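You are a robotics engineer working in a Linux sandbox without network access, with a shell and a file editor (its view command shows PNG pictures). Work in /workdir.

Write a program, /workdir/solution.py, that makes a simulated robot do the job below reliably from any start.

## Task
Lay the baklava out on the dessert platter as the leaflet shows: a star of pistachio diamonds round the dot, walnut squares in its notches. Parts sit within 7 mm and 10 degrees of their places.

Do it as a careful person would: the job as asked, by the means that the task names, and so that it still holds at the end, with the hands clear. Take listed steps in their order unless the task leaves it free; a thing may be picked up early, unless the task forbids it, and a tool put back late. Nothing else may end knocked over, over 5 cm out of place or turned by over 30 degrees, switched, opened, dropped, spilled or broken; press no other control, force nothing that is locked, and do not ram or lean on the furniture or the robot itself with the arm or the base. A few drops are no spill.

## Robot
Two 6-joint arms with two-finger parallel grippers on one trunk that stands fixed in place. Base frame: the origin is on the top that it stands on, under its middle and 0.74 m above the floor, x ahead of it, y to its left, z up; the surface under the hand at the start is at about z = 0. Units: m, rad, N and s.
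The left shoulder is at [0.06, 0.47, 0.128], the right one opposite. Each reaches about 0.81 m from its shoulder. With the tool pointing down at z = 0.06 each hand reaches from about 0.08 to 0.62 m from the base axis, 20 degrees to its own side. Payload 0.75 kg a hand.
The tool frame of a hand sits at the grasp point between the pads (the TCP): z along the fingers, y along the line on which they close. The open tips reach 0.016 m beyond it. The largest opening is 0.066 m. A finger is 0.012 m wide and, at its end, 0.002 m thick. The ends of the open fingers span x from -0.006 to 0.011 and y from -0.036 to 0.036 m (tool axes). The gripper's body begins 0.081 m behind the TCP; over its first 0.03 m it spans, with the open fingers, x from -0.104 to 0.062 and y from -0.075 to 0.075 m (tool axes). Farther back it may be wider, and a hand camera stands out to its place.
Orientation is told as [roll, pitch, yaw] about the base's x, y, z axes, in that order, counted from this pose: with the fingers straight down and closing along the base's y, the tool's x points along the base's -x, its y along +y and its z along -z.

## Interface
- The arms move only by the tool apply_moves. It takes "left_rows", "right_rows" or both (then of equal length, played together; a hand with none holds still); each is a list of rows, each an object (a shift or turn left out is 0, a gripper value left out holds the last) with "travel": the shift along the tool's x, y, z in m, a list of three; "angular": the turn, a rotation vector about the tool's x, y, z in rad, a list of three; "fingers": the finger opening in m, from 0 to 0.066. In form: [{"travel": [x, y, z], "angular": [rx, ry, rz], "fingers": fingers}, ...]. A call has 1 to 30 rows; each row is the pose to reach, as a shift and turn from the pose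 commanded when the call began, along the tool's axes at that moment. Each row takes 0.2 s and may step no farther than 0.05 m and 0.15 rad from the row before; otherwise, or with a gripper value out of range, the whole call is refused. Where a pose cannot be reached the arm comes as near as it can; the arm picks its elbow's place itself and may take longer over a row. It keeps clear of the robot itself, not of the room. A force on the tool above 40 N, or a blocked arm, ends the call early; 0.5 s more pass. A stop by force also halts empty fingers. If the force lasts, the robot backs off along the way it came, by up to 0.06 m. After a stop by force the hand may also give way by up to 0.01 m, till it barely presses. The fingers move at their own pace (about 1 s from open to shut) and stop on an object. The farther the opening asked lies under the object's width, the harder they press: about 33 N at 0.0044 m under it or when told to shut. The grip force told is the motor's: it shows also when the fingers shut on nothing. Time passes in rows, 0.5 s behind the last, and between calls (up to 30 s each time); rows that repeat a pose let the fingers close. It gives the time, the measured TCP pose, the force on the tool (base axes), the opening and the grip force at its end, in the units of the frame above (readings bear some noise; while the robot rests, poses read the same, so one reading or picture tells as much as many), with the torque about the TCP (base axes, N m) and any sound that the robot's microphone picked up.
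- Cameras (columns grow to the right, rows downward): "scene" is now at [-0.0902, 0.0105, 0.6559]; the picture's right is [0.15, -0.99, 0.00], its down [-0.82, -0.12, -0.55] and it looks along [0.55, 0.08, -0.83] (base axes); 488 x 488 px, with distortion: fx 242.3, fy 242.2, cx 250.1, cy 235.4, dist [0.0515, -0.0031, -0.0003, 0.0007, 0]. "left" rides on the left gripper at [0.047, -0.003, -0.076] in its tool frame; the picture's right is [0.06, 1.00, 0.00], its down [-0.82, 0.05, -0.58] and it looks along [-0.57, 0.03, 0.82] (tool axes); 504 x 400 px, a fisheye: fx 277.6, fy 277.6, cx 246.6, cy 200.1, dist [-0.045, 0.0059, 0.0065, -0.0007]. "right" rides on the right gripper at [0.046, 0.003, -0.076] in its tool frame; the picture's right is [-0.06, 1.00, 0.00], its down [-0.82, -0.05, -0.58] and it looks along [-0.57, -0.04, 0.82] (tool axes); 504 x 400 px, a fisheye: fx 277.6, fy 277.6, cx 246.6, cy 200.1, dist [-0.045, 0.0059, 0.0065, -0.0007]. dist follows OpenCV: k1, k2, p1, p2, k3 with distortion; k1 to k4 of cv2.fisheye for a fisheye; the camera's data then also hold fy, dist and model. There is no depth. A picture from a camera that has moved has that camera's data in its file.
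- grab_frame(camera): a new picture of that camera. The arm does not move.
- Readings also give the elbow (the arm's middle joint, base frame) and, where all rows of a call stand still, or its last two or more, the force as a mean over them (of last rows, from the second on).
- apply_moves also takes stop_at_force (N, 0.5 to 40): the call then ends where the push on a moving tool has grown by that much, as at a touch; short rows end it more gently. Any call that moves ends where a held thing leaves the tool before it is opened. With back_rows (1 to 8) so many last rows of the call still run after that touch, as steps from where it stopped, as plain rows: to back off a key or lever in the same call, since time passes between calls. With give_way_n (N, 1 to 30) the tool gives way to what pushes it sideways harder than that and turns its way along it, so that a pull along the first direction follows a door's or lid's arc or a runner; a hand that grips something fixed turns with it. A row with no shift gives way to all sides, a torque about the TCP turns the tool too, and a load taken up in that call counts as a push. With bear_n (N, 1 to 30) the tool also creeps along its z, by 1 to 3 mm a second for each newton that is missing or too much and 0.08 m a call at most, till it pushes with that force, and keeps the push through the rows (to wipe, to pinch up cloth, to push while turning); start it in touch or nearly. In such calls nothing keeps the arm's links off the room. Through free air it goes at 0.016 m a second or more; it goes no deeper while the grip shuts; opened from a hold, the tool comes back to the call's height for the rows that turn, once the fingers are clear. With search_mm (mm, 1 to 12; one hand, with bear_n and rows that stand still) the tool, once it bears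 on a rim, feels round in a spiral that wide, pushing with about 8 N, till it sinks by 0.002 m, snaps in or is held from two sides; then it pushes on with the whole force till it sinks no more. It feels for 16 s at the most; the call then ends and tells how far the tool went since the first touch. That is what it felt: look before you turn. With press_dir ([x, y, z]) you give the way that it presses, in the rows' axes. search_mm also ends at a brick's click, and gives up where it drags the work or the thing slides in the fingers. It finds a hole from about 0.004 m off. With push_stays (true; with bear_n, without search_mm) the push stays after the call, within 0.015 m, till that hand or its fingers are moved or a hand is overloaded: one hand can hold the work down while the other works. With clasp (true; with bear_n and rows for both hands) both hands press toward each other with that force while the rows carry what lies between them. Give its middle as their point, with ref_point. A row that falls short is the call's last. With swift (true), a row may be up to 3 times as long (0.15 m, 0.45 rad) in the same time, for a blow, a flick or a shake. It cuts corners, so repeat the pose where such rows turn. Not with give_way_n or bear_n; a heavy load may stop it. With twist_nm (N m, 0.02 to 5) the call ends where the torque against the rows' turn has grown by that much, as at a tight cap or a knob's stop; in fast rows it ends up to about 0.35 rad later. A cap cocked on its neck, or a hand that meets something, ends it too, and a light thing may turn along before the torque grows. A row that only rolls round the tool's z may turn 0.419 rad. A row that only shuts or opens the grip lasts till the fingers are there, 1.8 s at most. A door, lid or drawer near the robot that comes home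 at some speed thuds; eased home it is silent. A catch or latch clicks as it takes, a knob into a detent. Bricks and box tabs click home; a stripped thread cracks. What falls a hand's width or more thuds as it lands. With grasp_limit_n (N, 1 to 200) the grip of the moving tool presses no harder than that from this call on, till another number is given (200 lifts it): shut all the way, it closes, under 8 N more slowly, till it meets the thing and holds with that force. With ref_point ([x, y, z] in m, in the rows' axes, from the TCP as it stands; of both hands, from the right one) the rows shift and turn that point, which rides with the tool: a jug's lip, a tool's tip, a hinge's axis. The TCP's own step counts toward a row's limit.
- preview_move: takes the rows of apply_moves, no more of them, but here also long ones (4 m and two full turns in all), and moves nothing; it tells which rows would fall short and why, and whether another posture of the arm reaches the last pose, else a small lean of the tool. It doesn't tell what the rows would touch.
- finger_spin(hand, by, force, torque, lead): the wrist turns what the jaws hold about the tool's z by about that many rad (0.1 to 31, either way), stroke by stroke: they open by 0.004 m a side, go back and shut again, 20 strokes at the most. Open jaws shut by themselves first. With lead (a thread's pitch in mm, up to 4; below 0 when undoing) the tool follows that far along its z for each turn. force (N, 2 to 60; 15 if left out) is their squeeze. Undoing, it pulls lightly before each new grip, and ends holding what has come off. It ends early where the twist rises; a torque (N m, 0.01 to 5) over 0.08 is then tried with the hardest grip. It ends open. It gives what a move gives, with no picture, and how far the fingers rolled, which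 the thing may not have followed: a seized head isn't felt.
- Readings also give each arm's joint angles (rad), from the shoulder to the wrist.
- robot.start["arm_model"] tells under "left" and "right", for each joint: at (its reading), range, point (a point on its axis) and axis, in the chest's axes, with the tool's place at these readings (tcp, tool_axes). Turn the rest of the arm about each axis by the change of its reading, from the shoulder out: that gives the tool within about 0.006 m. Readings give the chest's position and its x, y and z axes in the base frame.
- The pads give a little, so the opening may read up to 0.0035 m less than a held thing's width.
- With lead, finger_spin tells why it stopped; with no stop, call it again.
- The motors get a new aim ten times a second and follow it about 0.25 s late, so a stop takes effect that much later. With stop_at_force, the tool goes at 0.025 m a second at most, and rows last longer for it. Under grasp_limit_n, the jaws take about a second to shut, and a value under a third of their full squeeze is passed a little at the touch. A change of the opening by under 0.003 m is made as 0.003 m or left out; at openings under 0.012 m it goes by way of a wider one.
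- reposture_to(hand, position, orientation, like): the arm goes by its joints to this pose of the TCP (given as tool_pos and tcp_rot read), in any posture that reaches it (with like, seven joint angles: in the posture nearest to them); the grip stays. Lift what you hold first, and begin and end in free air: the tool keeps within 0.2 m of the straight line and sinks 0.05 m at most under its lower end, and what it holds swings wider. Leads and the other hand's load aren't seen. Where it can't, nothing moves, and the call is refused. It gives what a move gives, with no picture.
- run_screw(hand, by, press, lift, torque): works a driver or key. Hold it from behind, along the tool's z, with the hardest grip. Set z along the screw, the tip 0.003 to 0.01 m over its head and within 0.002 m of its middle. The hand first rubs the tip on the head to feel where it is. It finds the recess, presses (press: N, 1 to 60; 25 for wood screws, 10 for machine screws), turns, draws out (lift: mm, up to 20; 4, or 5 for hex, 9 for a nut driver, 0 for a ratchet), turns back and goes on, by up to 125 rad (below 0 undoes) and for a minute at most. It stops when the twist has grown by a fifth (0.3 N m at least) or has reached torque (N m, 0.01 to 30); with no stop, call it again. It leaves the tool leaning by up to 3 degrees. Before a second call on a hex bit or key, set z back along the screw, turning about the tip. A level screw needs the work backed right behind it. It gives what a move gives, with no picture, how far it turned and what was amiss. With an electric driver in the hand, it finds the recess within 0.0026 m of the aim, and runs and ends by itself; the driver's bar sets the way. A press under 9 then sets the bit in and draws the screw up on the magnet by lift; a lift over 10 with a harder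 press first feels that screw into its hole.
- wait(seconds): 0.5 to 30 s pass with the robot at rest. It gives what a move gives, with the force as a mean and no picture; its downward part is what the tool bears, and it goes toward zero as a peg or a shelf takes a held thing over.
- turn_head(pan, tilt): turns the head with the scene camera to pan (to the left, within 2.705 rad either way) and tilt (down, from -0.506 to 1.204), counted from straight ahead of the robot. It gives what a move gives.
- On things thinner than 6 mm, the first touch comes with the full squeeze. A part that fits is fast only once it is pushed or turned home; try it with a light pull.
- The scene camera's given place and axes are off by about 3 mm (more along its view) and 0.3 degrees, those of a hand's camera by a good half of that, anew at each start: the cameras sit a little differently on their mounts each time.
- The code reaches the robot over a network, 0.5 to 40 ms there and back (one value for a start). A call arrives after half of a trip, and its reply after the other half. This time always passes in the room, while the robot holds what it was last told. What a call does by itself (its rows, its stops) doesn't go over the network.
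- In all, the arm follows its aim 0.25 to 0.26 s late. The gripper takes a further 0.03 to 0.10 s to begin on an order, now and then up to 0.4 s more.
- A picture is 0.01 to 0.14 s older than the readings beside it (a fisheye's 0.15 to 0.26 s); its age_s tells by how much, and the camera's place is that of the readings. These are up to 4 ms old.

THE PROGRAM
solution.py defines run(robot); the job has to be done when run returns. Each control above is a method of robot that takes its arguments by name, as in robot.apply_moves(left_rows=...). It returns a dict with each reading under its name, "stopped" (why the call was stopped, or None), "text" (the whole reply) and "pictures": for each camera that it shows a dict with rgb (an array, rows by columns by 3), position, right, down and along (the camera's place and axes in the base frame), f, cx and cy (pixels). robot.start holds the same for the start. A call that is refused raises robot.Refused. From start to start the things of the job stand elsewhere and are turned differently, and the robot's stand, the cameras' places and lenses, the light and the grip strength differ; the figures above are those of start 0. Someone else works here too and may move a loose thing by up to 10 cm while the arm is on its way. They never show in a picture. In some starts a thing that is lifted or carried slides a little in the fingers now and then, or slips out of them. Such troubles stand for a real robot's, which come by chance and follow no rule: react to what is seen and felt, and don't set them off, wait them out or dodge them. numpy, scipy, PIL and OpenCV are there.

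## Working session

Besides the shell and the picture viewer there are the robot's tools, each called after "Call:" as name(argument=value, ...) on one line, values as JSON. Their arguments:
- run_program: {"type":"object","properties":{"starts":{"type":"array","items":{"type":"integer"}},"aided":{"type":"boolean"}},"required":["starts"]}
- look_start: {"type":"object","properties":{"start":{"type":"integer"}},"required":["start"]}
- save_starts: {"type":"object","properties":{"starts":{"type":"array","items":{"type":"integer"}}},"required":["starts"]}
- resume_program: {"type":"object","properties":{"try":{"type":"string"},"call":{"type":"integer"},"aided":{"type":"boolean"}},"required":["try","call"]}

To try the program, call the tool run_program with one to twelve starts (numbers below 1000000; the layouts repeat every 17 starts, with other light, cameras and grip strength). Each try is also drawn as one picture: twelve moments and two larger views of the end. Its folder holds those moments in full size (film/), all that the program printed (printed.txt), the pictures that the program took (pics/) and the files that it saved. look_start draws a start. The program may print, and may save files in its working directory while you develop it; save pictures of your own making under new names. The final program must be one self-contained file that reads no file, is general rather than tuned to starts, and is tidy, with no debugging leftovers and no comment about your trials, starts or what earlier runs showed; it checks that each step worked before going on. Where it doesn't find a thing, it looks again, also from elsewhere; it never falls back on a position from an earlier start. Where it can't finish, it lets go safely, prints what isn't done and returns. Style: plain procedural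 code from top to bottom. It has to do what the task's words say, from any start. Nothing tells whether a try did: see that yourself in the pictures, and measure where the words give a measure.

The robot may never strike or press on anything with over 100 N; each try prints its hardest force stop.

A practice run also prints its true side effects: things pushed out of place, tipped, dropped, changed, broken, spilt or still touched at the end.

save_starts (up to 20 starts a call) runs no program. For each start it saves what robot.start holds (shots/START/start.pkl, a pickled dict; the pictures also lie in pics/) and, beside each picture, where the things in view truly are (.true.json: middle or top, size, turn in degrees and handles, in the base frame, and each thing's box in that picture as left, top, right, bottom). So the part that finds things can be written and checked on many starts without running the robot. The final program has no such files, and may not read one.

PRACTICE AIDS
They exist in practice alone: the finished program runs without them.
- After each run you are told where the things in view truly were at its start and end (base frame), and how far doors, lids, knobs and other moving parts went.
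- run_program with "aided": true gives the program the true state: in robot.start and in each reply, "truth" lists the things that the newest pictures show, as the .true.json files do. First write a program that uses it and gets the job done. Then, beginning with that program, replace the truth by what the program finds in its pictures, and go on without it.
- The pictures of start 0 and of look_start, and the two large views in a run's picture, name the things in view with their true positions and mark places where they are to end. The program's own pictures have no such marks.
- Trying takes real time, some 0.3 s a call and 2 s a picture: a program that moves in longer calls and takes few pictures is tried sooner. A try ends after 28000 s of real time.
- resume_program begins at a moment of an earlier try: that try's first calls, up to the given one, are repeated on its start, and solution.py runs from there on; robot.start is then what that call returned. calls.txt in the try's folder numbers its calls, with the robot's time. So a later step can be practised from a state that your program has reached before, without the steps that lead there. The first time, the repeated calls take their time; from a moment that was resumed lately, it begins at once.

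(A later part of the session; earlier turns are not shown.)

```bash
cd /workdir && wc -l src/*.py && cat src/a_base.py src/b_move.py
```

```text
  184 src/a_base.py
  243 src/b_move.py
  394 src/c_see.py
  222 src/d_plan.py
  483 src/e_job.py
   77 src/z_dev.py
 1603 total
"""Lays baklava out on the dessert platter: a star of eight pistachio diamonds round the dot and
eight walnut squares in its notches, in the order of the leaflet.

Poses are 4 x 4 matrices. A piece's frame sits in the middle of its top, with x along its long
diagonal. The platter's frame sits on its dot, with x along a point of the star.
"""
import cv2
import numpy as np
from numpy.linalg import inv, norm
from scipy.ndimage import (gaussian_filter1d, gaussian_gradient_magnitude, map_coordinates, minimum_filter1d,
                           uniform_filter1d)
from scipy.sparse.csgraph import dijkstra
from scipy.spatial.transform import Rotation

# The things (m).
HALF_DIAGONALS = {"pistachio": (0.0377, 0.0156), "walnut": (0.0297, 0.0297)}
SYMMETRY = {"pistachio": np.pi, "walnut": np.pi / 2}
PIECE_HEIGHT = 0.0256
TRAY_TOPS = 0.004 + PIECE_HEIGHT
FLOOR_Z = 0.008
RING_RADIUS = 0.115
RIM_RADIUS = 0.1492
RIM_RISE = 0.008
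LEAFLET_BEHIND = 0.2
LEAFLET_HALF_WIDTH = 0.228

# The key pattern on the platter's rim: two of its waves (per turn), from 0.129 m outward, mm by mm.
RIM_WAVES = {56: np.array([1, 4, 8, 4, -3, 0, 4, 5, -1j, -4j, -5j, 2j, 3j, -2j, -13j, -4j]) / 20,
             32: np.array([1, 2, 4, 4, 3, 4, 7, 8, 8, 8, 6, 4, 3, 3, 2, 0]) / 20}
RIM_WAVES_TURN = np.radians(-0.6)

# The leaflet: kind, distance from the dot and directions (degrees) of each step's pieces.
STEPS = [("pistachio", 0.0427, (0, 90, 180, 270)),
         ("pistachio", 0.0427, (45, 135, 225, 315)),
         ("walnut", 0.0786, (22.5, 112.5, 202.5, 292.5)),
         ("walnut", 0.0786, (67.5, 157.5, 247.5, 337.5))]

# The star is laid a little wide, so that each piece finds room between its neighbours (share, m, rad).
LOOSENESS = 0.027
MOST_SHIFT = 0.004
LASTING_SHIFT = 0.002
BODY_ROOM = 0.0035
PLACE_TOLERANCE = (0.006, np.radians(8))
NEAT_TOLERANCE = (0.0048, np.radians(6))
ROUGH_TOLERANCE = (0.013, np.radians(23))

# So many moves in a row may leave the star no fuller before the job is given up.
PATIENCE = 10

# The arm and the gripper (m, N).
JOINTS = [0, 1, 3, 4, 5, 6]
TOOL_DOWN = np.diag([-1.0, 1.0, -1.0, 1.0])
WRIST_TO_TCP = 0.2
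ARM_LENGTH = 0.606
SWING_RANGE = (-1.05, 1.325)
FULL_OPENING = 0.066
PAD_X = 0.0038
TIP_Z = 0.0155
TIP_THICKNESS = 0.002
TIP_CORNERS = [(PAD_X - 0.0055, 0, TIP_Z), (PAD_X + 0.0055, 0, TIP_Z)]
FINGER_TAPER = 0.35
GRIP_DEPTH = 0.0056
GRIP_FORCE = 3.0
LEAST_PLAY = 0.0013
FINGER_SWING = 0.006
TIP_CLEARANCE = 0.0036
CARRY_HEIGHT = 0.042
LINE_UP_HEIGHT = 0.02
LEANS = np.radians([0, 8, -8, 16, -16, 24, -24])
ALL_LEANS = np.r_[LEANS, np.radians([32, -32, 40, -40])]
BODY_CORNERS = [(x, y, -0.081) for x in (-0.104, 0.085) for y in (-0.075, 0.075)]
HANDOVER_COST = 1.2

# The radius of the circle that a hand's camera lights, in focal lengths.
FISHEYE_CIRCLE = 1.06

# By how much a held piece's rounded top looks shifted along the tool's x (m).
TOP_SHIFT = {"pistachio": -0.0006, "walnut": -0.0014}

# A piece that leans by more than this (rad) has caught on a neighbour.
MOST_TILT = 0.2

# How far a fitted pose may stray from the expected one, along and about x, y and z (m, rad).
UNKNOWN = (0.02, 0.02, 0.01, 0.05, 0.05, 0.2)
ON_LEVEL = (0.02, 0.02, 0.0005, 0.005, 0.005, 0.2)
NEARLY_LEVEL = (0.02, 0.02, 0.004, 0.015, 0.015, 0.2)
ASKEW = (0.02, 0.02, 0.01, 0.25, 0.25, 0.2)


# ---------------------------------------------------------------- geometry

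def pose(position=(0, 0, 0), turn=(0, 0, 0)):
    frame = np.eye(4)
    frame[:3, :3] = cv2.Rodrigues(np.array(turn, float))[0]
    frame[:3, 3] = position
    return frame


def level(x, y, z, yaw=0.0):
    return pose((x, y, z), (0, 0, yaw))


def raised(frame, height):
    return pose((0, 0, height)) @ frame


def apply(frame, points):
    return np.asarray(points) @ frame[:3, :3].T + frame[:3, 3]


def turn_of(frame):
    return Rotation.from_matrix(frame[:3, :3]).as_rotvec()


def difference(goal, frame):
    """The shift and the turn from one pose to another."""
    return np.r_[goal[:3, 3] - frame[:3, 3], turn_of(goal @ inv(frame))]


def yaw_of(frame):
    return np.arctan2(frame[1, 0], frame[0, 0])


def tilt_of(frame):
    """By how much a pose's z axis leans from the vertical."""
    return np.arcsin(min(norm(frame[:2, 2]), 1.0))


def apart(first, second):
    """Horizontal distance between two poses."""
    return norm(first[:2, 3] - second[:2, 3])


def wrap(angle, period=2 * np.pi):
    return (angle + period / 2) % period - period / 2


def unit(vectors):
    return vectors / norm(vectors, axis=-1, keepdims=True)


def circle(count):
    angles = np.arange(count) * 2 * np.pi / count
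    return np.c_[np.cos(angles), np.sin(angles), np.zeros(count)]


def corners(kind):
    long, short = HALF_DIAGONALS[kind]
    return np.array([[long, 0, 0], [0, short, 0], [-long, 0, 0], [0, -short, 0]])


def face_normals(kind):
    long, short = HALF_DIAGONALS[kind]
    return unit(np.array([[short, long, 0], [-short, long, 0], [-short, -long, 0], [short, -long, 0]]))


def width_of(kind):
    return 2 * face_normals(kind)[0] @ corners(kind)[0]


def outline(piece):
    return apply(piece["pose"], corners(piece["kind"]))[:, :2]


def gap(first, second, shifts=np.zeros(2)):
    """Clear distance between two parallelograms (negative if they overlap), the first one shifted."""
    sides = np.vstack([first - np.roll(first, 1, 0), second - np.roll(second, 1, 0)])
    axes = unit(sides[:, ::-1] * [1, -1]).T
    return ((second @ axes).min(0) - (first @ axes).max(0) - shifts @ axes).max(-1)


def coincide(first, second):
    """Whether two fits are of the same piece, lying the same way."""
    step = inv(first["pose"]) @ second["pose"]
    turn = max(tilt_of(step), abs(wrap(yaw_of(step), SYMMETRY[first["kind"]])))
    return first["kind"] == second["kind"] and norm(step[:3, 3]) < 0.007 and turn < 0.17


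def turned_like(kind, frame, model):
    """Of the poses that leave a piece looking the same, the one that is turned most like the model."""
    yaw = yaw_of(inv(frame) @ model)
    return frame @ level(0, 0, 0, yaw - wrap(yaw, SYMMETRY[kind]))


# ---------------------------------------------------------------- arms

def make_arm(robot, name):
    """Everything that is known about one arm; the camera's mount, tilt and drop are refined later."""
    start = robot.start
    model = start["arm_model"][name]
    chest = np.array(start["chest position"])
    tool = pose(np.array(model["tcp"]) + chest)
    tool[:3, :3] = Rotation.from_matrix(np.array(model["tool_axes"]).T).as_matrix()
    arm = {"name": name, "tool": tool,
           "at": np.array(model["at"])[JOINTS],
           "limits": np.array(model["range"])[JOINTS],
           "points": np.array(model["point"])[JOINTS] + chest,
           "axes": unit(np.array(model["axis"])[JOINTS]),
           "shoulder": np.array(model["point"][1]) + chest,
           "tilt": np.zeros(3), "drop": 0.0, "learnt": np.zeros((2, 6)),
           "parked": False, "load": None}
    note_readings(arm, start)
    arm["mount"] = inv(arm["read"]) @ camera_pose(start["pictures"][name])
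    return arm


def forward(arm, q):
    """The tool's pose and the Jacobian at these joint angles."""
    frame, points, axes = np.eye(4), [], []
    for point, axis, angle in zip(arm["points"], arm["axes"], q - arm["at"]):
        points.append(apply(frame, point))
        axes.append(frame[:3, :3] @ axis)
        frame = frame @ pose(point, axis * angle) @ pose(-point)
    frame = frame @ arm["tool"]
    return frame, np.vstack([np.cross(axes, frame[:3, 3] - points).T, np.transpose(axes)])


def inverse(arm, goal, q):
    """The joint angles near q that give the tool this pose."""
    for _ in range(40):
        frame, jacobian = forward(arm, q)
        miss = difference(goal, frame)
        if abs(miss).max() < 1e-6:
            break
        step = np.linalg.lstsq(jacobian, miss, rcond=1e-4)[0]
        q = q + step * min(1.0, 0.3 / abs(step).max())
    return np.r_[q[:5], wrap(q[5])]


def wrist_offset(arm, tool):
    return apply(tool, (0, 0, -WRIST_TO_TCP)) - arm["shoulder"]


def azimuth(arm, tool):
    offset = wrist_offset(arm, tool)
    return np.arctan2(offset[1], offset[0])


def roll_of(arm, tool):
    return wrap(yaw_of(tool @ TOOL_DOWN) - azimuth(arm, tool))


def corrected(arm, tool, sign):
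    """From the motors' reading to the true pose (sign 1) or back (sign -1)."""
    tilt = apply(level(0, 0, 0, azimuth(arm, tool)), arm["tilt"])
    frame = pose(turn=sign * tilt) @ tool
    frame[:3, 3] = tool[:3, 3] - [0, 0, sign * arm["drop"]]
    return frame


def tool_pose(arm):
    return corrected(arm, arm["read"], 1)


def in_reach(arm, tool, spare=0.0):
    """Whether the trunk, the elbow, the shoulder and the wrist allow this pose, with some length to spare."""
    tool = corrected(arm, tool, -1)
    offset = wrist_offset(arm, tool)
    length = norm(offset) + spare
    inward = -np.sign(arm["shoulder"][1]) * azimuth(arm, tool) + 2.5 * spare
    if not (0.18 < length < ARM_LENGTH - 0.007 and SWING_RANGE[0] < inward < SWING_RANGE[1]):
        return False
    if norm(offset[:2]) < 0.07 + spare:
        return False
    shoulder = np.arccos(offset[2] / length) - np.arccos(length / ARM_LENGTH)
    return shoulder < arm["limits"][1, 1] - 0.02 and abs(roll_of(arm, tool)) < 2.85 - 20 * spare


def note_readings(arm, reply):
    """Blends the read joint angles and the read pose, which err in different ways."""
    name = arm["name"]
    turn = Rotation.from_euler("xyz", reply[name + "_tcp_rot"]).as_rotvec()
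    read = pose(reply[name + "_tool_pos"], turn) @ TOOL_DOWN
    q = np.array(reply[name + "_joint angles"])[JOINTS]
    frame, jacobian = forward(arm, q)
    weighted = jacobian.T * [12, 12, 12, 0.5, 0.5, 0.5]
    arm["q"] = q + np.linalg.solve(weighted @ jacobian + np.eye(6), weighted @ difference(read, frame))
    arm["read"] = forward(arm, arm["q"])[0]
    arm["opening"] = reply[name + "_width"]


def lag(arm, q, way):
    """How far from its command each joint comes to rest after turning up (1), down (-1) or not (0).

    Gravity and friction give two edges; between them a joint doesn't move."""
    extra = norm(wrist_offset(arm, forward(arm, q)[0])[:2]) - 0.45
    up = np.array([-4.3, 6 + 26 * extra, 4 + 7 * extra, -1.5, -2, -5.2]) / 1000 + arm["learnt"][0]
    down = np.array([4.3, 29 + 80 * extra, 18 + 12 * extra, 1.5, 2, 5.2]) / 1000 + arm["learnt"][1]
    return (up + down) / 2 + way * (up - down) / 2


def resting_aim(arm):
    """The command under which the arm rests where it is."""
    return forward(arm, np.clip(arm["q"] - lag(arm, arm["q"], 0), *arm["limits"].T))[0]


def set_aim(robot, arm, aim):
    """Goes to a pose by the joints, after which the commanded pose is known exactly."""
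    orientation = Rotation.from_matrix((aim @ TOOL_DOWN)[:3, :3]).as_euler("xyz")
    like = np.insert(inverse(arm, aim, arm["q"]), 2, 0.0)
    try:
        note_readings(arm, robot.reposture_to(hand=arm["name"], position=aim[:3, 3].tolist(),
                                              orientation=orientation.tolist(), like=like.tolist()))
        arm["aim"] = aim
    except robot.Refused:
        arm["aim"] = resting_aim(arm)


def renew_aim(robot, arm):
    """Takes up a known command where the arm stands."""
    arm["learnt"] = np.zeros((2, 6))
    set_aim(robot, arm, resting_aim(arm))


def drifted(arm):
    """Whether the robot's command has strayed from the one noted here, which shows as a one-sided lag."""
    return abs(arm["learnt"].mean(0)).max() > 0.007


def recover(robot, arm):
    """After a move that ended early: rises into free air and takes up a known command again."""
    up = arm["read"][2, :3]
    rows = [{"travel": (up * height).tolist()} for height in (0.01, 0.03, 0.05)]
    note_readings(arm, robot.apply_moves(**{arm["name"] + "_rows": rows}))
    renew_aim(robot, arm)


def play(robot, arm, commands, openings, **options):
    """Plays joint commands as rows. Tells whether the arm went through them all."""
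    arm["parked"] = False
    for first in range(0, len(commands), 24):
        aims = [forward(arm, q)[0] for q in commands[first:first + 24]]
        rows = []
        for aim, opening in zip(aims, openings[first:]):
            step = inv(arm["aim"]) @ aim
            rows.append({"travel": step[:3, 3].tolist(), "angular": turn_of(step).tolist()})
            if opening is not None:
                rows[-1]["fingers"] = float(opening)
        try:
            reply = robot.apply_moves(**{arm["name"] + "_rows": rows}, **options)
        except robot.Refused:
            return False
        arm["aim"] = aims[-1]
        note_readings(arm, reply)
        off = arm["q"] - commands[first + len(aims) - 1] - lag(arm, arm["q"], 0)
        if reply["stopped"] or abs(off).max() > 0.08:
            recover(robot, arm)
            return False
    return True


def straight_path(arm, q, goal):
    """Joint angles, one set a row, that ease the tool along a straight line to the goal."""
    q_goal = inverse(arm, goal, q)
    frames = [forward(arm, between)[0] for between in np.linspace(q, q_goal, 7)]
    length = norm(goal[:3, 3] - frames[0][:3, 3])
    turn = 6 * max(norm(turn_of(inv(first) @ second)) for first, second in zip(frames, frames[1:]))
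    count, paces = int(np.sqrt(length / 0.004)), np.zeros(1)
    while paces.sum() < max(length / 0.032, turn / 0.125, abs(q_goal - q)[:3].max() / 0.12, 0.1):
        count += 1
        paces = np.minimum(np.minimum(np.arange(count) + 1, count - np.arange(count)) / 3.5, 1)
    path = [q]
    for share in np.cumsum(paces) / paces.sum():
        between = q + share * (q_goal - q)
        frame = forward(arm, between)[0]
        frame[:3, 3] = (1 - share) * frames[0][:3, 3] + share * goal[:3, 3]
        path.append(inverse(arm, frame, between))


def travel(robot, arm, *goals, opening=None, touching=False):
    """Moves the tool through these poses, leading each joint by its lag. Free moves refine that lag."""
    if not all(in_reach(arm, goal) for goal in goals):
        return False
    q, commands = arm["q"], []
    for goal in goals:
        path = straight_path(arm, q, corrected(arm, goal, -1))
        ways = np.sign(np.diff(path, axis=0)) * (np.ptp(path, axis=0) > 0.001)
        commands += [at - lag(arm, at, way) for at, way in zip(path, [ways[0], *ways])]
        q = path[-1]
    commands.append(commands[-1])
    if not play(robot, arm, commands, [opening] * len(commands)):
        return False
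    if not touching:
        change = np.clip(0.45 * (arm["q"] - q), -0.003, 0.003) * np.array([ways[-1] > 0, ways[-1] < 0])
        arm["learnt"] = np.clip(arm["learnt"] + change, -0.02, 0.02)
    return True


def settle(robot, arm, *goals, within=0.0012, opening=None):
    """Travels, then repeats the last pose until the readings agree with it."""
    for _ in range(3):
        if not travel(robot, arm, *goals, opening=opening):
            return False
        if norm(difference(goals[-1], tool_pose(arm)) * [1, 1, 0.6, 0.03, 0.03, 0.03]) < within:
            break
        goals = goals[-1:]
    return True


def set_fingers(robot, arm, opening):
    """Takes the lead off the joints, so that they don't creep, and works the fingers gently."""
    rest = arm["q"] - lag(arm, arm["q"], 0)
    return play(robot, arm, [rest, rest, rest], [None, opening, opening], grasp_limit_n=GRIP_FORCE)


def rise(robot, arm, height):
    """Lifts the tool straight up, or as far as it reaches."""
    for part in (1.0, 0.75, 0.5, 0.25):
        goal = raised(tool_pose(arm), part * height)
        if in_reach(arm, goal):
            return travel(robot, arm, goal)
    return False


def park_pose(arm):
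    return level(*(arm["shoulder"][:2] + [0.26, 0]), 0.22) @ TOOL_DOWN


def park(robot, arm):
    """Takes a hand out of the other one's way and out of the scene camera's view."""
    if not arm["parked"]:
        arm["parked"] = travel(robot, arm, park_pose(arm))
    if drifted(arm):
        renew_aim(robot, arm)
```

```bash
cd /workdir && cat src/e_job.py | head -420
```

```text
# ---------------------------------------------------------------- looking round

def take_turn(robot, arms, arm):
    for other in arms:
        if other is not arm or drifted(arm) and not arm["load"]:
            park(robot, other)


def distance_to(arm, frame):
    return norm(frame[:2, 3] - arm["shoulder"][:2])


def nearest_arm(arms, frame):
    return min(arms, key=lambda arm: distance_to(arm, frame))


def face(robot, arms, arm, target, distance=0.29, swing=0.0):
    """Points the hand's camera at a target from this distance, as steeply as the arm reaches."""
    take_turn(robot, arms, arm)
    way = target[:2, 3] - arm["shoulder"][:2]
    ahead = arm["mount"][:3, 3] + distance * np.array([-np.sin(0.3), 0, np.cos(0.3)])
    leans = np.radians(np.arange(0, 37, 4))[:, None]
    for lean in np.vstack([leans * axis for axis in ((0, -1, 0), (1, 0, 0), (-1, 0, 0))]):
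        goal = (level(*target[:3, 3], np.arctan2(way[1], way[0])) @ pose(turn=lean)
                @ level(0, 0, 0, swing) @ TOOL_DOWN @ pose(-ahead))
        if in_reach(arm, goal, 0.015):
            return travel(robot, arm, goal, opening=None if arm["load"] else FULL_OPENING)
    return False


def scene_view(robot, arms):
    take_turn(robot, arms, None)
    picture = robot.grab_frame(camera="scene")["pictures"]["scene"]
    return make_view(picture, camera_pose(picture))


def spot_platter(robot, arms, world):
    table = level(0.35, 0, 0, yaw_of(world["platter"]))
    world["platter"] = match_platter(scene_view(robot, arms), table, 0.3)


def calibrate(robot, arms, arm, world):
    """Learns the camera's place on the hand and the hand's true lean, over the white platter."""
    for swing in (0.0, 0.0, 0.6, -0.6):
        if face(robot, arms, arm, world["platter"], 0.22, swing):
            picture = robot.grab_frame(camera=arm["name"])["pictures"][arm["name"]]
            if calibrate_mount(arm, picture) and measure_platter(arm, hand_view(arm, picture), world, UNKNOWN):
                return True
        spot_platter(robot, arms, world)
    return False


def view_platter(robot, arms, arm, world, swing):
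    """A measured picture of the whole platter, or None. An empty hand leaves a far platter to the other."""
    for turn in (swing, swing, swing + 0.4, swing - 0.4):
        aimed = world["platter"]
        if distance_to(arm, aimed) > 0.59 and not arm["load"]:
            arm = nearest_arm(arms, aimed)
        if face(robot, arms, arm, aimed, swing=turn):
            view = look(robot, arm)
            if holds(arm):
                cover_piece(view, held_piece(arm))
            if measure_platter(arm, view, world, UNKNOWN):
                if apart(aimed, world["platter"]) < 0.025:
                    return view
                continue
        spot_platter(robot, arms, world)
    return None


def examine(robot, arms, near, kinds, known):
    """A piece near this pose, other than the known ones, however it leans. Two close views must agree on it."""
    target = level(*near[:2, 3], TRAY_TOPS + 0.003)
    arm, earlier = nearest_arm(arms, target), []
    for count, swing in enumerate((0.0, 0.8, -0.8, 1.6, -1.6)):
        if count >= 3 and not earlier:
            break
        if face(robot, arms, arm, target, 0.19, swing):
            fits = [fit for fit in find_askew(look(robot, arm), target, kinds)
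                    if not any(coincide(fit, piece) for piece in known)]
            if fits and any(coincide(fits[0], fit) for fit in earlier):
                return fits[0]
            earlier += fits
    return None


def confirm(robot, arms, world, piece, others):
    """The piece as it lies. One that has newly come to its spot, and fits a level top poorly, is examined."""
    seen = [old for old in world["laid"] if "support" in old and lies_flat(old)]
    if piece["support"] > 0.85 * piece["shown"] or any(apart(old["pose"], piece["pose"]) < 0.002 for old in seen):
        return piece
    known = [in_base(world, other) for other in others]
    close = examine(robot, arms, in_base(world, piece)["pose"], [piece["kind"]], known)
    return on_platter(world, close) if close and not lies_flat(on_platter(world, close), MOST_TILT) else piece


def survey(robot, arms, arm, world):
    """Notes what lies on the platter. Looks from further sides while glare or a finger may hide something,
    and from close by at pastry that fits no level piece; what such pastry may cover is kept in mind."""
    found, hidden = [], world["laid"]
    for swing in (0.0, 0.8, -0.8):
        view = view_platter(robot, arms, arm, world, swing)
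        if view is None:
            return False
        hidden = [piece for piece in hidden
                  if not in_sight(view, in_base(world, piece)["pose"], 0.8 * corners(piece["kind"])).all()]
        found += [piece for piece in pieces_on_platter(view, world) if body_room(piece, found) > -0.003]
        hidden = [piece for piece in hidden if body_room(piece, found) > -0.003]
        blobs = pastry_blobs(view, world, found + hidden)
        if not blobs and all(near_any(piece, found) for piece in world["laid"]):
            break
    found = [confirm(robot, arms, world, piece, without(found, piece)) for piece in found]
    world["unclear"] = 0
    for blob in blobs:
        known = [in_base(world, piece) for piece in found + world["laid"] if lies_flat(piece)]
        piece = examine(robot, arms, world["platter"] @ blob, HALF_DIAGONALS, known)
        if piece:
            found = [*without(found, on_platter(world, piece)), on_platter(world, piece)]
        else:
            world["unclear"] += 1
    if blobs:
        standing = [piece for piece in found if piece["pose"][2, 3] < PIECE_HEIGHT + 0.015]
        hidden = [piece for piece in world["laid"] if lies_flat(piece) and body_room(piece, standing) > -0.006
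                  and ("support" in piece or not near_any(piece, found))]
    world["laid"] = found + hidden
    return True


def in_supply(world, pieces):
    """The pieces that lie neither on the platter nor behind it, where the leaflet with its drawings stands."""
    kept = []
    for piece in pieces:
        behind, aside = piece["pose"][:2, 3] - world["first platter"][:2, 3]
        on_leaflet = behind > LEAFLET_BEHIND and abs(aside) < LEAFLET_HALF_WIDTH
        if apart(piece["pose"], world["platter"]) > 0.14 and not on_leaflet:
            kept.append(piece)
    return kept


def scene_leads(robot, arms, kind):
    """Where the scene camera shows something like a piece; what looks most like this kind comes first."""
    leads = []
    for lead in match_pieces(scene_view(robot, arms), level(0.3, 0, TRAY_TOPS), 0.64, HALF_DIAGONALS, 0.002):
        way = lead["pose"][:2, 3] - nearest_arm(arms, lead["pose"])["shoulder"][:2]
        if way[0] > -0.02 and 0.12 < norm(way) < 0.66 and not near_any(lead, leads):
            leads.append(lead)
    return sorted(leads, key=lambda lead: -lead["score"] * (2 if lead["kind"] == kind else 1))


def find_supply(robot, arms, world, kind):
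    """A piece of this kind that lies off the platter, and its neighbours.

    Looks first where such pieces were last seen, then wherever the scene camera shows something like
    one. A piece counts only when two views agree on it."""
    for from_scene in (False, True):
        leads = in_supply(world, scene_leads(robot, arms, kind) if from_scene else world["supply"][kind])
        for _ in range(14 if from_scene else 3):
            if not leads:
                break
            target = level(*leads[0]["pose"][:2, 3], TRAY_TOPS)
            arm = nearest_arm(arms, target)
            seen = []
            if face(robot, arms, arm, target):
                seen = find_pieces(look(robot, arm), target, 0.17, NEARLY_LEVEL)
            wanted = [piece for piece in in_supply(world, seen) if piece["kind"] == kind]
            wanted.sort(key=lambda piece: apart(piece["pose"], world["platter"]))
            for piece in wanted:
                if any(apart(piece["pose"], lead["pose"]) < 0.025 for lead in leads):
                    world["supply"][kind] = [other for other in wanted if other is not piece] + [
                        lead for lead in leads if not from_scene and not near_any(lead, seen)]
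                    return piece, [other for other in seen if other is not piece]
            leads = wanted + [lead for lead in leads[1:] if not near_any(lead, seen)]
    return None, []


def find_fallen(robot, arms, world, kind):
    """A piece of this kind off the platter that doesn't lie level, as after a fall onto a rim."""
    for lead in in_supply(world, scene_leads(robot, arms, kind))[:4]:
        piece = examine(robot, arms, lead["pose"], [kind], [in_base(world, piece) for piece in world["laid"]])
        if piece:
            return piece
    return None


def near_any(piece, others):
    return any(apart(piece["pose"], other["pose"]) < 0.03 for other in others)


# ---------------------------------------------------------------- handling

def holds(arm):
    """Whether the fingers still stand as far apart as the load is wide."""
    if arm["load"] and abs(arm["opening"] - width_of(arm["load"]["kind"])) > 0.004:
        arm["load"] = None
    return arm["load"] is not None


def held_piece(arm):
    return {"kind": arm["load"]["kind"], "pose": tool_pose(arm) @ inv(arm["load"]["grasp"])}


def let_go(robot, arm, play):
    """Opens each finger by this much and draws them straight up."""
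    set_fingers(robot, arm, min(arm["opening"] + 0.0007 + 2 * play, FULL_OPENING))
    arm["load"] = None
    rise(robot, arm, CARRY_HEIGHT)


def pick(robot, arm, piece, grasp, around, least):
    """Takes a piece by two opposite faces and lifts it. Gives the tool's pose at the grip, or None if that failed.

    At the first look from above, at least this share of its edges must be where they are expected."""
    kind = piece["kind"]
    play = np.clip(finger_room(piece, grasp, around) - 0.001, LEAST_PLAY, 0.007)
    path, within = [raised(piece["pose"] @ grasp, CARRY_HEIGHT)], 0.006
    for _ in range(6):
        if not settle(robot, arm, *path, within=within, opening=width_of(kind) + 2 * play):
            break
        piece, least = follow(look(robot, arm), piece, least), 0.5
        if piece is None:
            break
        goal = piece["pose"] @ grasp
        aside, above = apart(goal, tool_pose(arm)), tool_pose(arm)[2, 3] - goal[2, 3]
        if above < 0.005 and aside < 0.004:
            if max(aside, abs(above)) > 0.0013 and not settle(robot, arm, goal):
                break
            arm["load"] = {"kind": kind, "grasp": grasp}
            if not (set_fingers(robot, arm, 0.0) and holds(arm)):
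                let_go(robot, arm, play)
                return None
            rise(robot, arm, CARRY_HEIGHT)
            return goal
        if above < 0.008 and aside > play:
            path = [raised(tool_pose(arm), 0.025), raised(goal, 0.025)]
        elif above > 0.02 and (play < 0.005 or aside > 0.015):
            path, within = [raised(goal, 0.025), raised(goal, 0.014)], 0.0012
        else:
            path, within = [raised(goal, min(above, 0.02)), goal], 0.003
    rise(robot, arm, CARRY_HEIGHT)
    return None


def check_load(robot, arm, world):
    """Measures in one picture how the piece sits in the hand, and tells whether the platter showed too."""
    view = look(robot, arm)
    arm["load"]["grasp"] = find_grasp(view, tool_pose(arm), arm["load"])
    cover_piece(view, held_piece(arm))
    return measure_platter(arm, view, world, NEARLY_LEVEL)


def tool_for(arm, world, landing, height):
    """The tool's pose that holds the piece this high over its landing."""
    return world["platter"] @ raised(landing["pose"], height) @ arm["load"]["grasp"]


def left_to_go(arm, world, landing):
    """How far aside of its landing and how high over it the held piece is."""
    offset = (on_platter(world, held_piece(arm))["pose"] - landing["pose"])[:3, 3]
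    return norm(offset[:2]), offset[2]


def choose_landing(arm, world, place, to_wait):
    """How the held piece will stand at its place or, if that is blocked or out of reach, at a free spot."""
    grasp, others = arm["load"]["grasp"], world["laid"]
    landing = best_landing(arm, world, eased(place, others), grasp, 0.0)[1]
    if landing and not to_wait and has_room(place, others):
        return landing
    return cheapest(best_landing(arm, world, eased(waiting, others), grasp, 0.003)
                    for waiting in free_spots(place["kind"], others, place))[1]


def hover(robot, arms, arm, world, place, to_wait):
    """Carries the piece over its landing and makes sure that the platter is still there. Gives the landing."""
    landing = choose_landing(arm, world, place, to_wait)
    for _ in range(5):
        if landing is None:
            break
        expected = world["platter"]
        settle(robot, arm, *way_round(arm, world, landing, tool_for(arm, world, landing, CARRY_HEIGHT)), within=0.005)
        if not holds(arm):
            break
        stayed = check_load(robot, arm, world) and apart(expected, world["platter"]) < 0.022
        if not (stayed or view_platter(robot, arms, arm, world, 0.0) and holds(arm)):
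            break
        goal = tool_for(arm, world, landing, 0)
        if reach_cost(arm, goal, 0.0) == np.inf:
            landing = choose_landing(arm, world, place, to_wait)
        elif stayed and apart(goal, tool_pose(arm)) < 0.008 and norm(turn_of(inv(tool_pose(arm)) @ goal)) < 0.15:
            return landing
    return None


def move_and_check(robot, arm, world, *path, touching=False):
    """Moves the held piece and measures it anew. Tells whether it is still held level, over the unmoved platter."""
    expected = world["platter"]
    if not (travel(robot, arm, *path, touching=touching) and holds(arm)):
        return False
    check_load(robot, arm, world)
    return apart(expected, world["platter"]) < 0.01 and tilt_of(held_piece(arm)["pose"]) < MOST_TILT


def slip_in(robot, arm, world, landing):
    """Lines the piece up over its neighbours and lowers it a little way between them."""
    if not settle(robot, arm, tool_for(arm, world, landing, PIECE_HEIGHT + 0.008), within=0.002):
        return False
    for _ in range(2):
        if not (holds(arm) and move_and_check(robot, arm, world, tool_for(arm, world, landing, LINE_UP_HEIGHT))):
            return False
        if left_to_go(arm, world, landing)[1] < PIECE_HEIGHT - 0.001:
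            return True
    return False


def lower_to_floor(robot, arm, world, landing):
    """Sets the piece straight down, and again if it comes to stand aside. Tells whether it stands there."""
    path = []
    for attempt in range(3):
        if not move_and_check(robot, arm, world, *path, tool_for(arm, world, landing, -0.001), touching=True):
            return False
        above = left_to_go(arm, world, landing)[1]
        if above > 0.002 and not move_and_check(robot, arm, world, raised(tool_pose(arm), -above), touching=True):
            return False
        aside, above = left_to_go(arm, world, landing)
        if aside < 0.0016 + 0.0006 * attempt and above < 0.003 + 0.001 * attempt:
            return True
        path = [raised(tool_pose(arm), 0.01), tool_for(arm, world, landing, 0.01)]
    return False


def lower_to_tops(robot, arm, world, landing):
    """Lowers the piece till the fingertips are just over its neighbours' tops. Tells whether it hangs there."""
    for attempt in range(5):
        if not move_and_check(robot, arm, world, tool_for(arm, world, landing, release_height(arm))):
            return False
        aside, above = left_to_go(arm, world, landing)
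        if aside < 0.0013 + 0.0003 * attempt and -0.001 < above - release_height(arm) < 0.0015 + 0.0005 * attempt:
            return True
    return False


def release_height(arm):
    return TIP_CLEARANCE - apply(arm["load"]["grasp"], TIP_CORNERS)[:, 2].min()


def lift_load(robot, arm):
    """Takes the held piece back up to the height at which it is carried."""
    lacking = FLOOR_Z + PIECE_HEIGHT + CARRY_HEIGHT - held_piece(arm)["pose"][2, 3]
    if lacking > 0.003:
        rise(robot, arm, lacking)


def put_down(robot, arms, arm, world, place):
    """Sets the held piece down at its place or, failing that, at a free spot of the platter, and tells if it did.

    A piece that has swivelled in the fingers goes to a free spot at once, to be taken anew. The fingers swing
    out as they open, so they stay out of gaps in which they would strike a neighbour."""
    grasp = arm["load"]["grasp"]
    for to_wait in (False, False, True):
        swivelled = tilt_of(inv(grasp) @ arm["load"]["grasp"]) > MOST_TILT
        landing = hover(robot, arms, arm, world, place, to_wait or swivelled)
        if landing and slip_in(robot, arm, world, landing):
            landing = drawn_in(landing)
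            room = finger_room(landing, arm["load"]["grasp"], world["laid"]) - FINGER_SWING
            if (lower_to_floor if room > LEAST_PLAY else lower_to_tops)(robot, arm, world, landing):
                let_go(robot, arm, np.clip(room, LEAST_PLAY, 0.004))
                world["laid"].append(landing)
                return True
        if holds(arm):
            if landing:
                world["failed"].append(landing["pose"] @ grasp)
            lift_load(robot, arm)
        if not holds(arm):
            break
    return False


def put_back(robot, arm, origin):
    """Sets the held piece down where it was taken."""
    lift_load(robot, arm)
    if settle(robot, arm, raised(origin, CARRY_HEIGHT), raised(origin, LINE_UP_HEIGHT)):
        travel(robot, arm, origin, touching=True)
    let_go(robot, arm, LEAST_PLAY)


# ---------------------------------------------------------------- the job

def among_laid(world, piece):
    """A piece on the platter and the others there, in the base frame."""
    return in_base(world, piece), [in_base(world, other) for other in without(world["laid"], piece)]


def next_move(robot, arms, world):
    """The piece to move next, its neighbours and its place; None if no piece is found.

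    If no hand can take a new piece on its way, the step's nearest place is filled with it, or vacated for it."""
    move = move_on_platter(world)
    if move:
        return *among_laid(world, move[0]), move[1]
    kind = due_places(world)[0]["kind"]
    piece, around = find_supply(robot, arms, world, kind)
    piece = piece or find_fallen(robot, arms, world, kind)
    if piece is None:
        return None
    world["source"] = piece["pose"]
    place = next(place for place in due_places(world) if has_room(place, world["laid"]))
    if plan_move(arms, world, piece, around, place, world["laid"]):
        return piece, around, place
    nearest = min((other for other in places() if other["step"] == place["step"]),
                  key=lambda other: apart(in_base(world, other)["pose"], piece["pose"]))
    for laid in world["laid"]:
        if fills(laid, nearest):
            return *among_laid(world, laid), place
    return piece, around, nearest


def touch_up(world, place):
    """The move that sets the piece at this place right, if it lies within its tolerance but not neatly."""
    for piece in world["laid"]:
        if fills(piece, place) and not fills(piece, place, NEAT_TOLERANCE):
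            return *among_laid(world, piece), place
```

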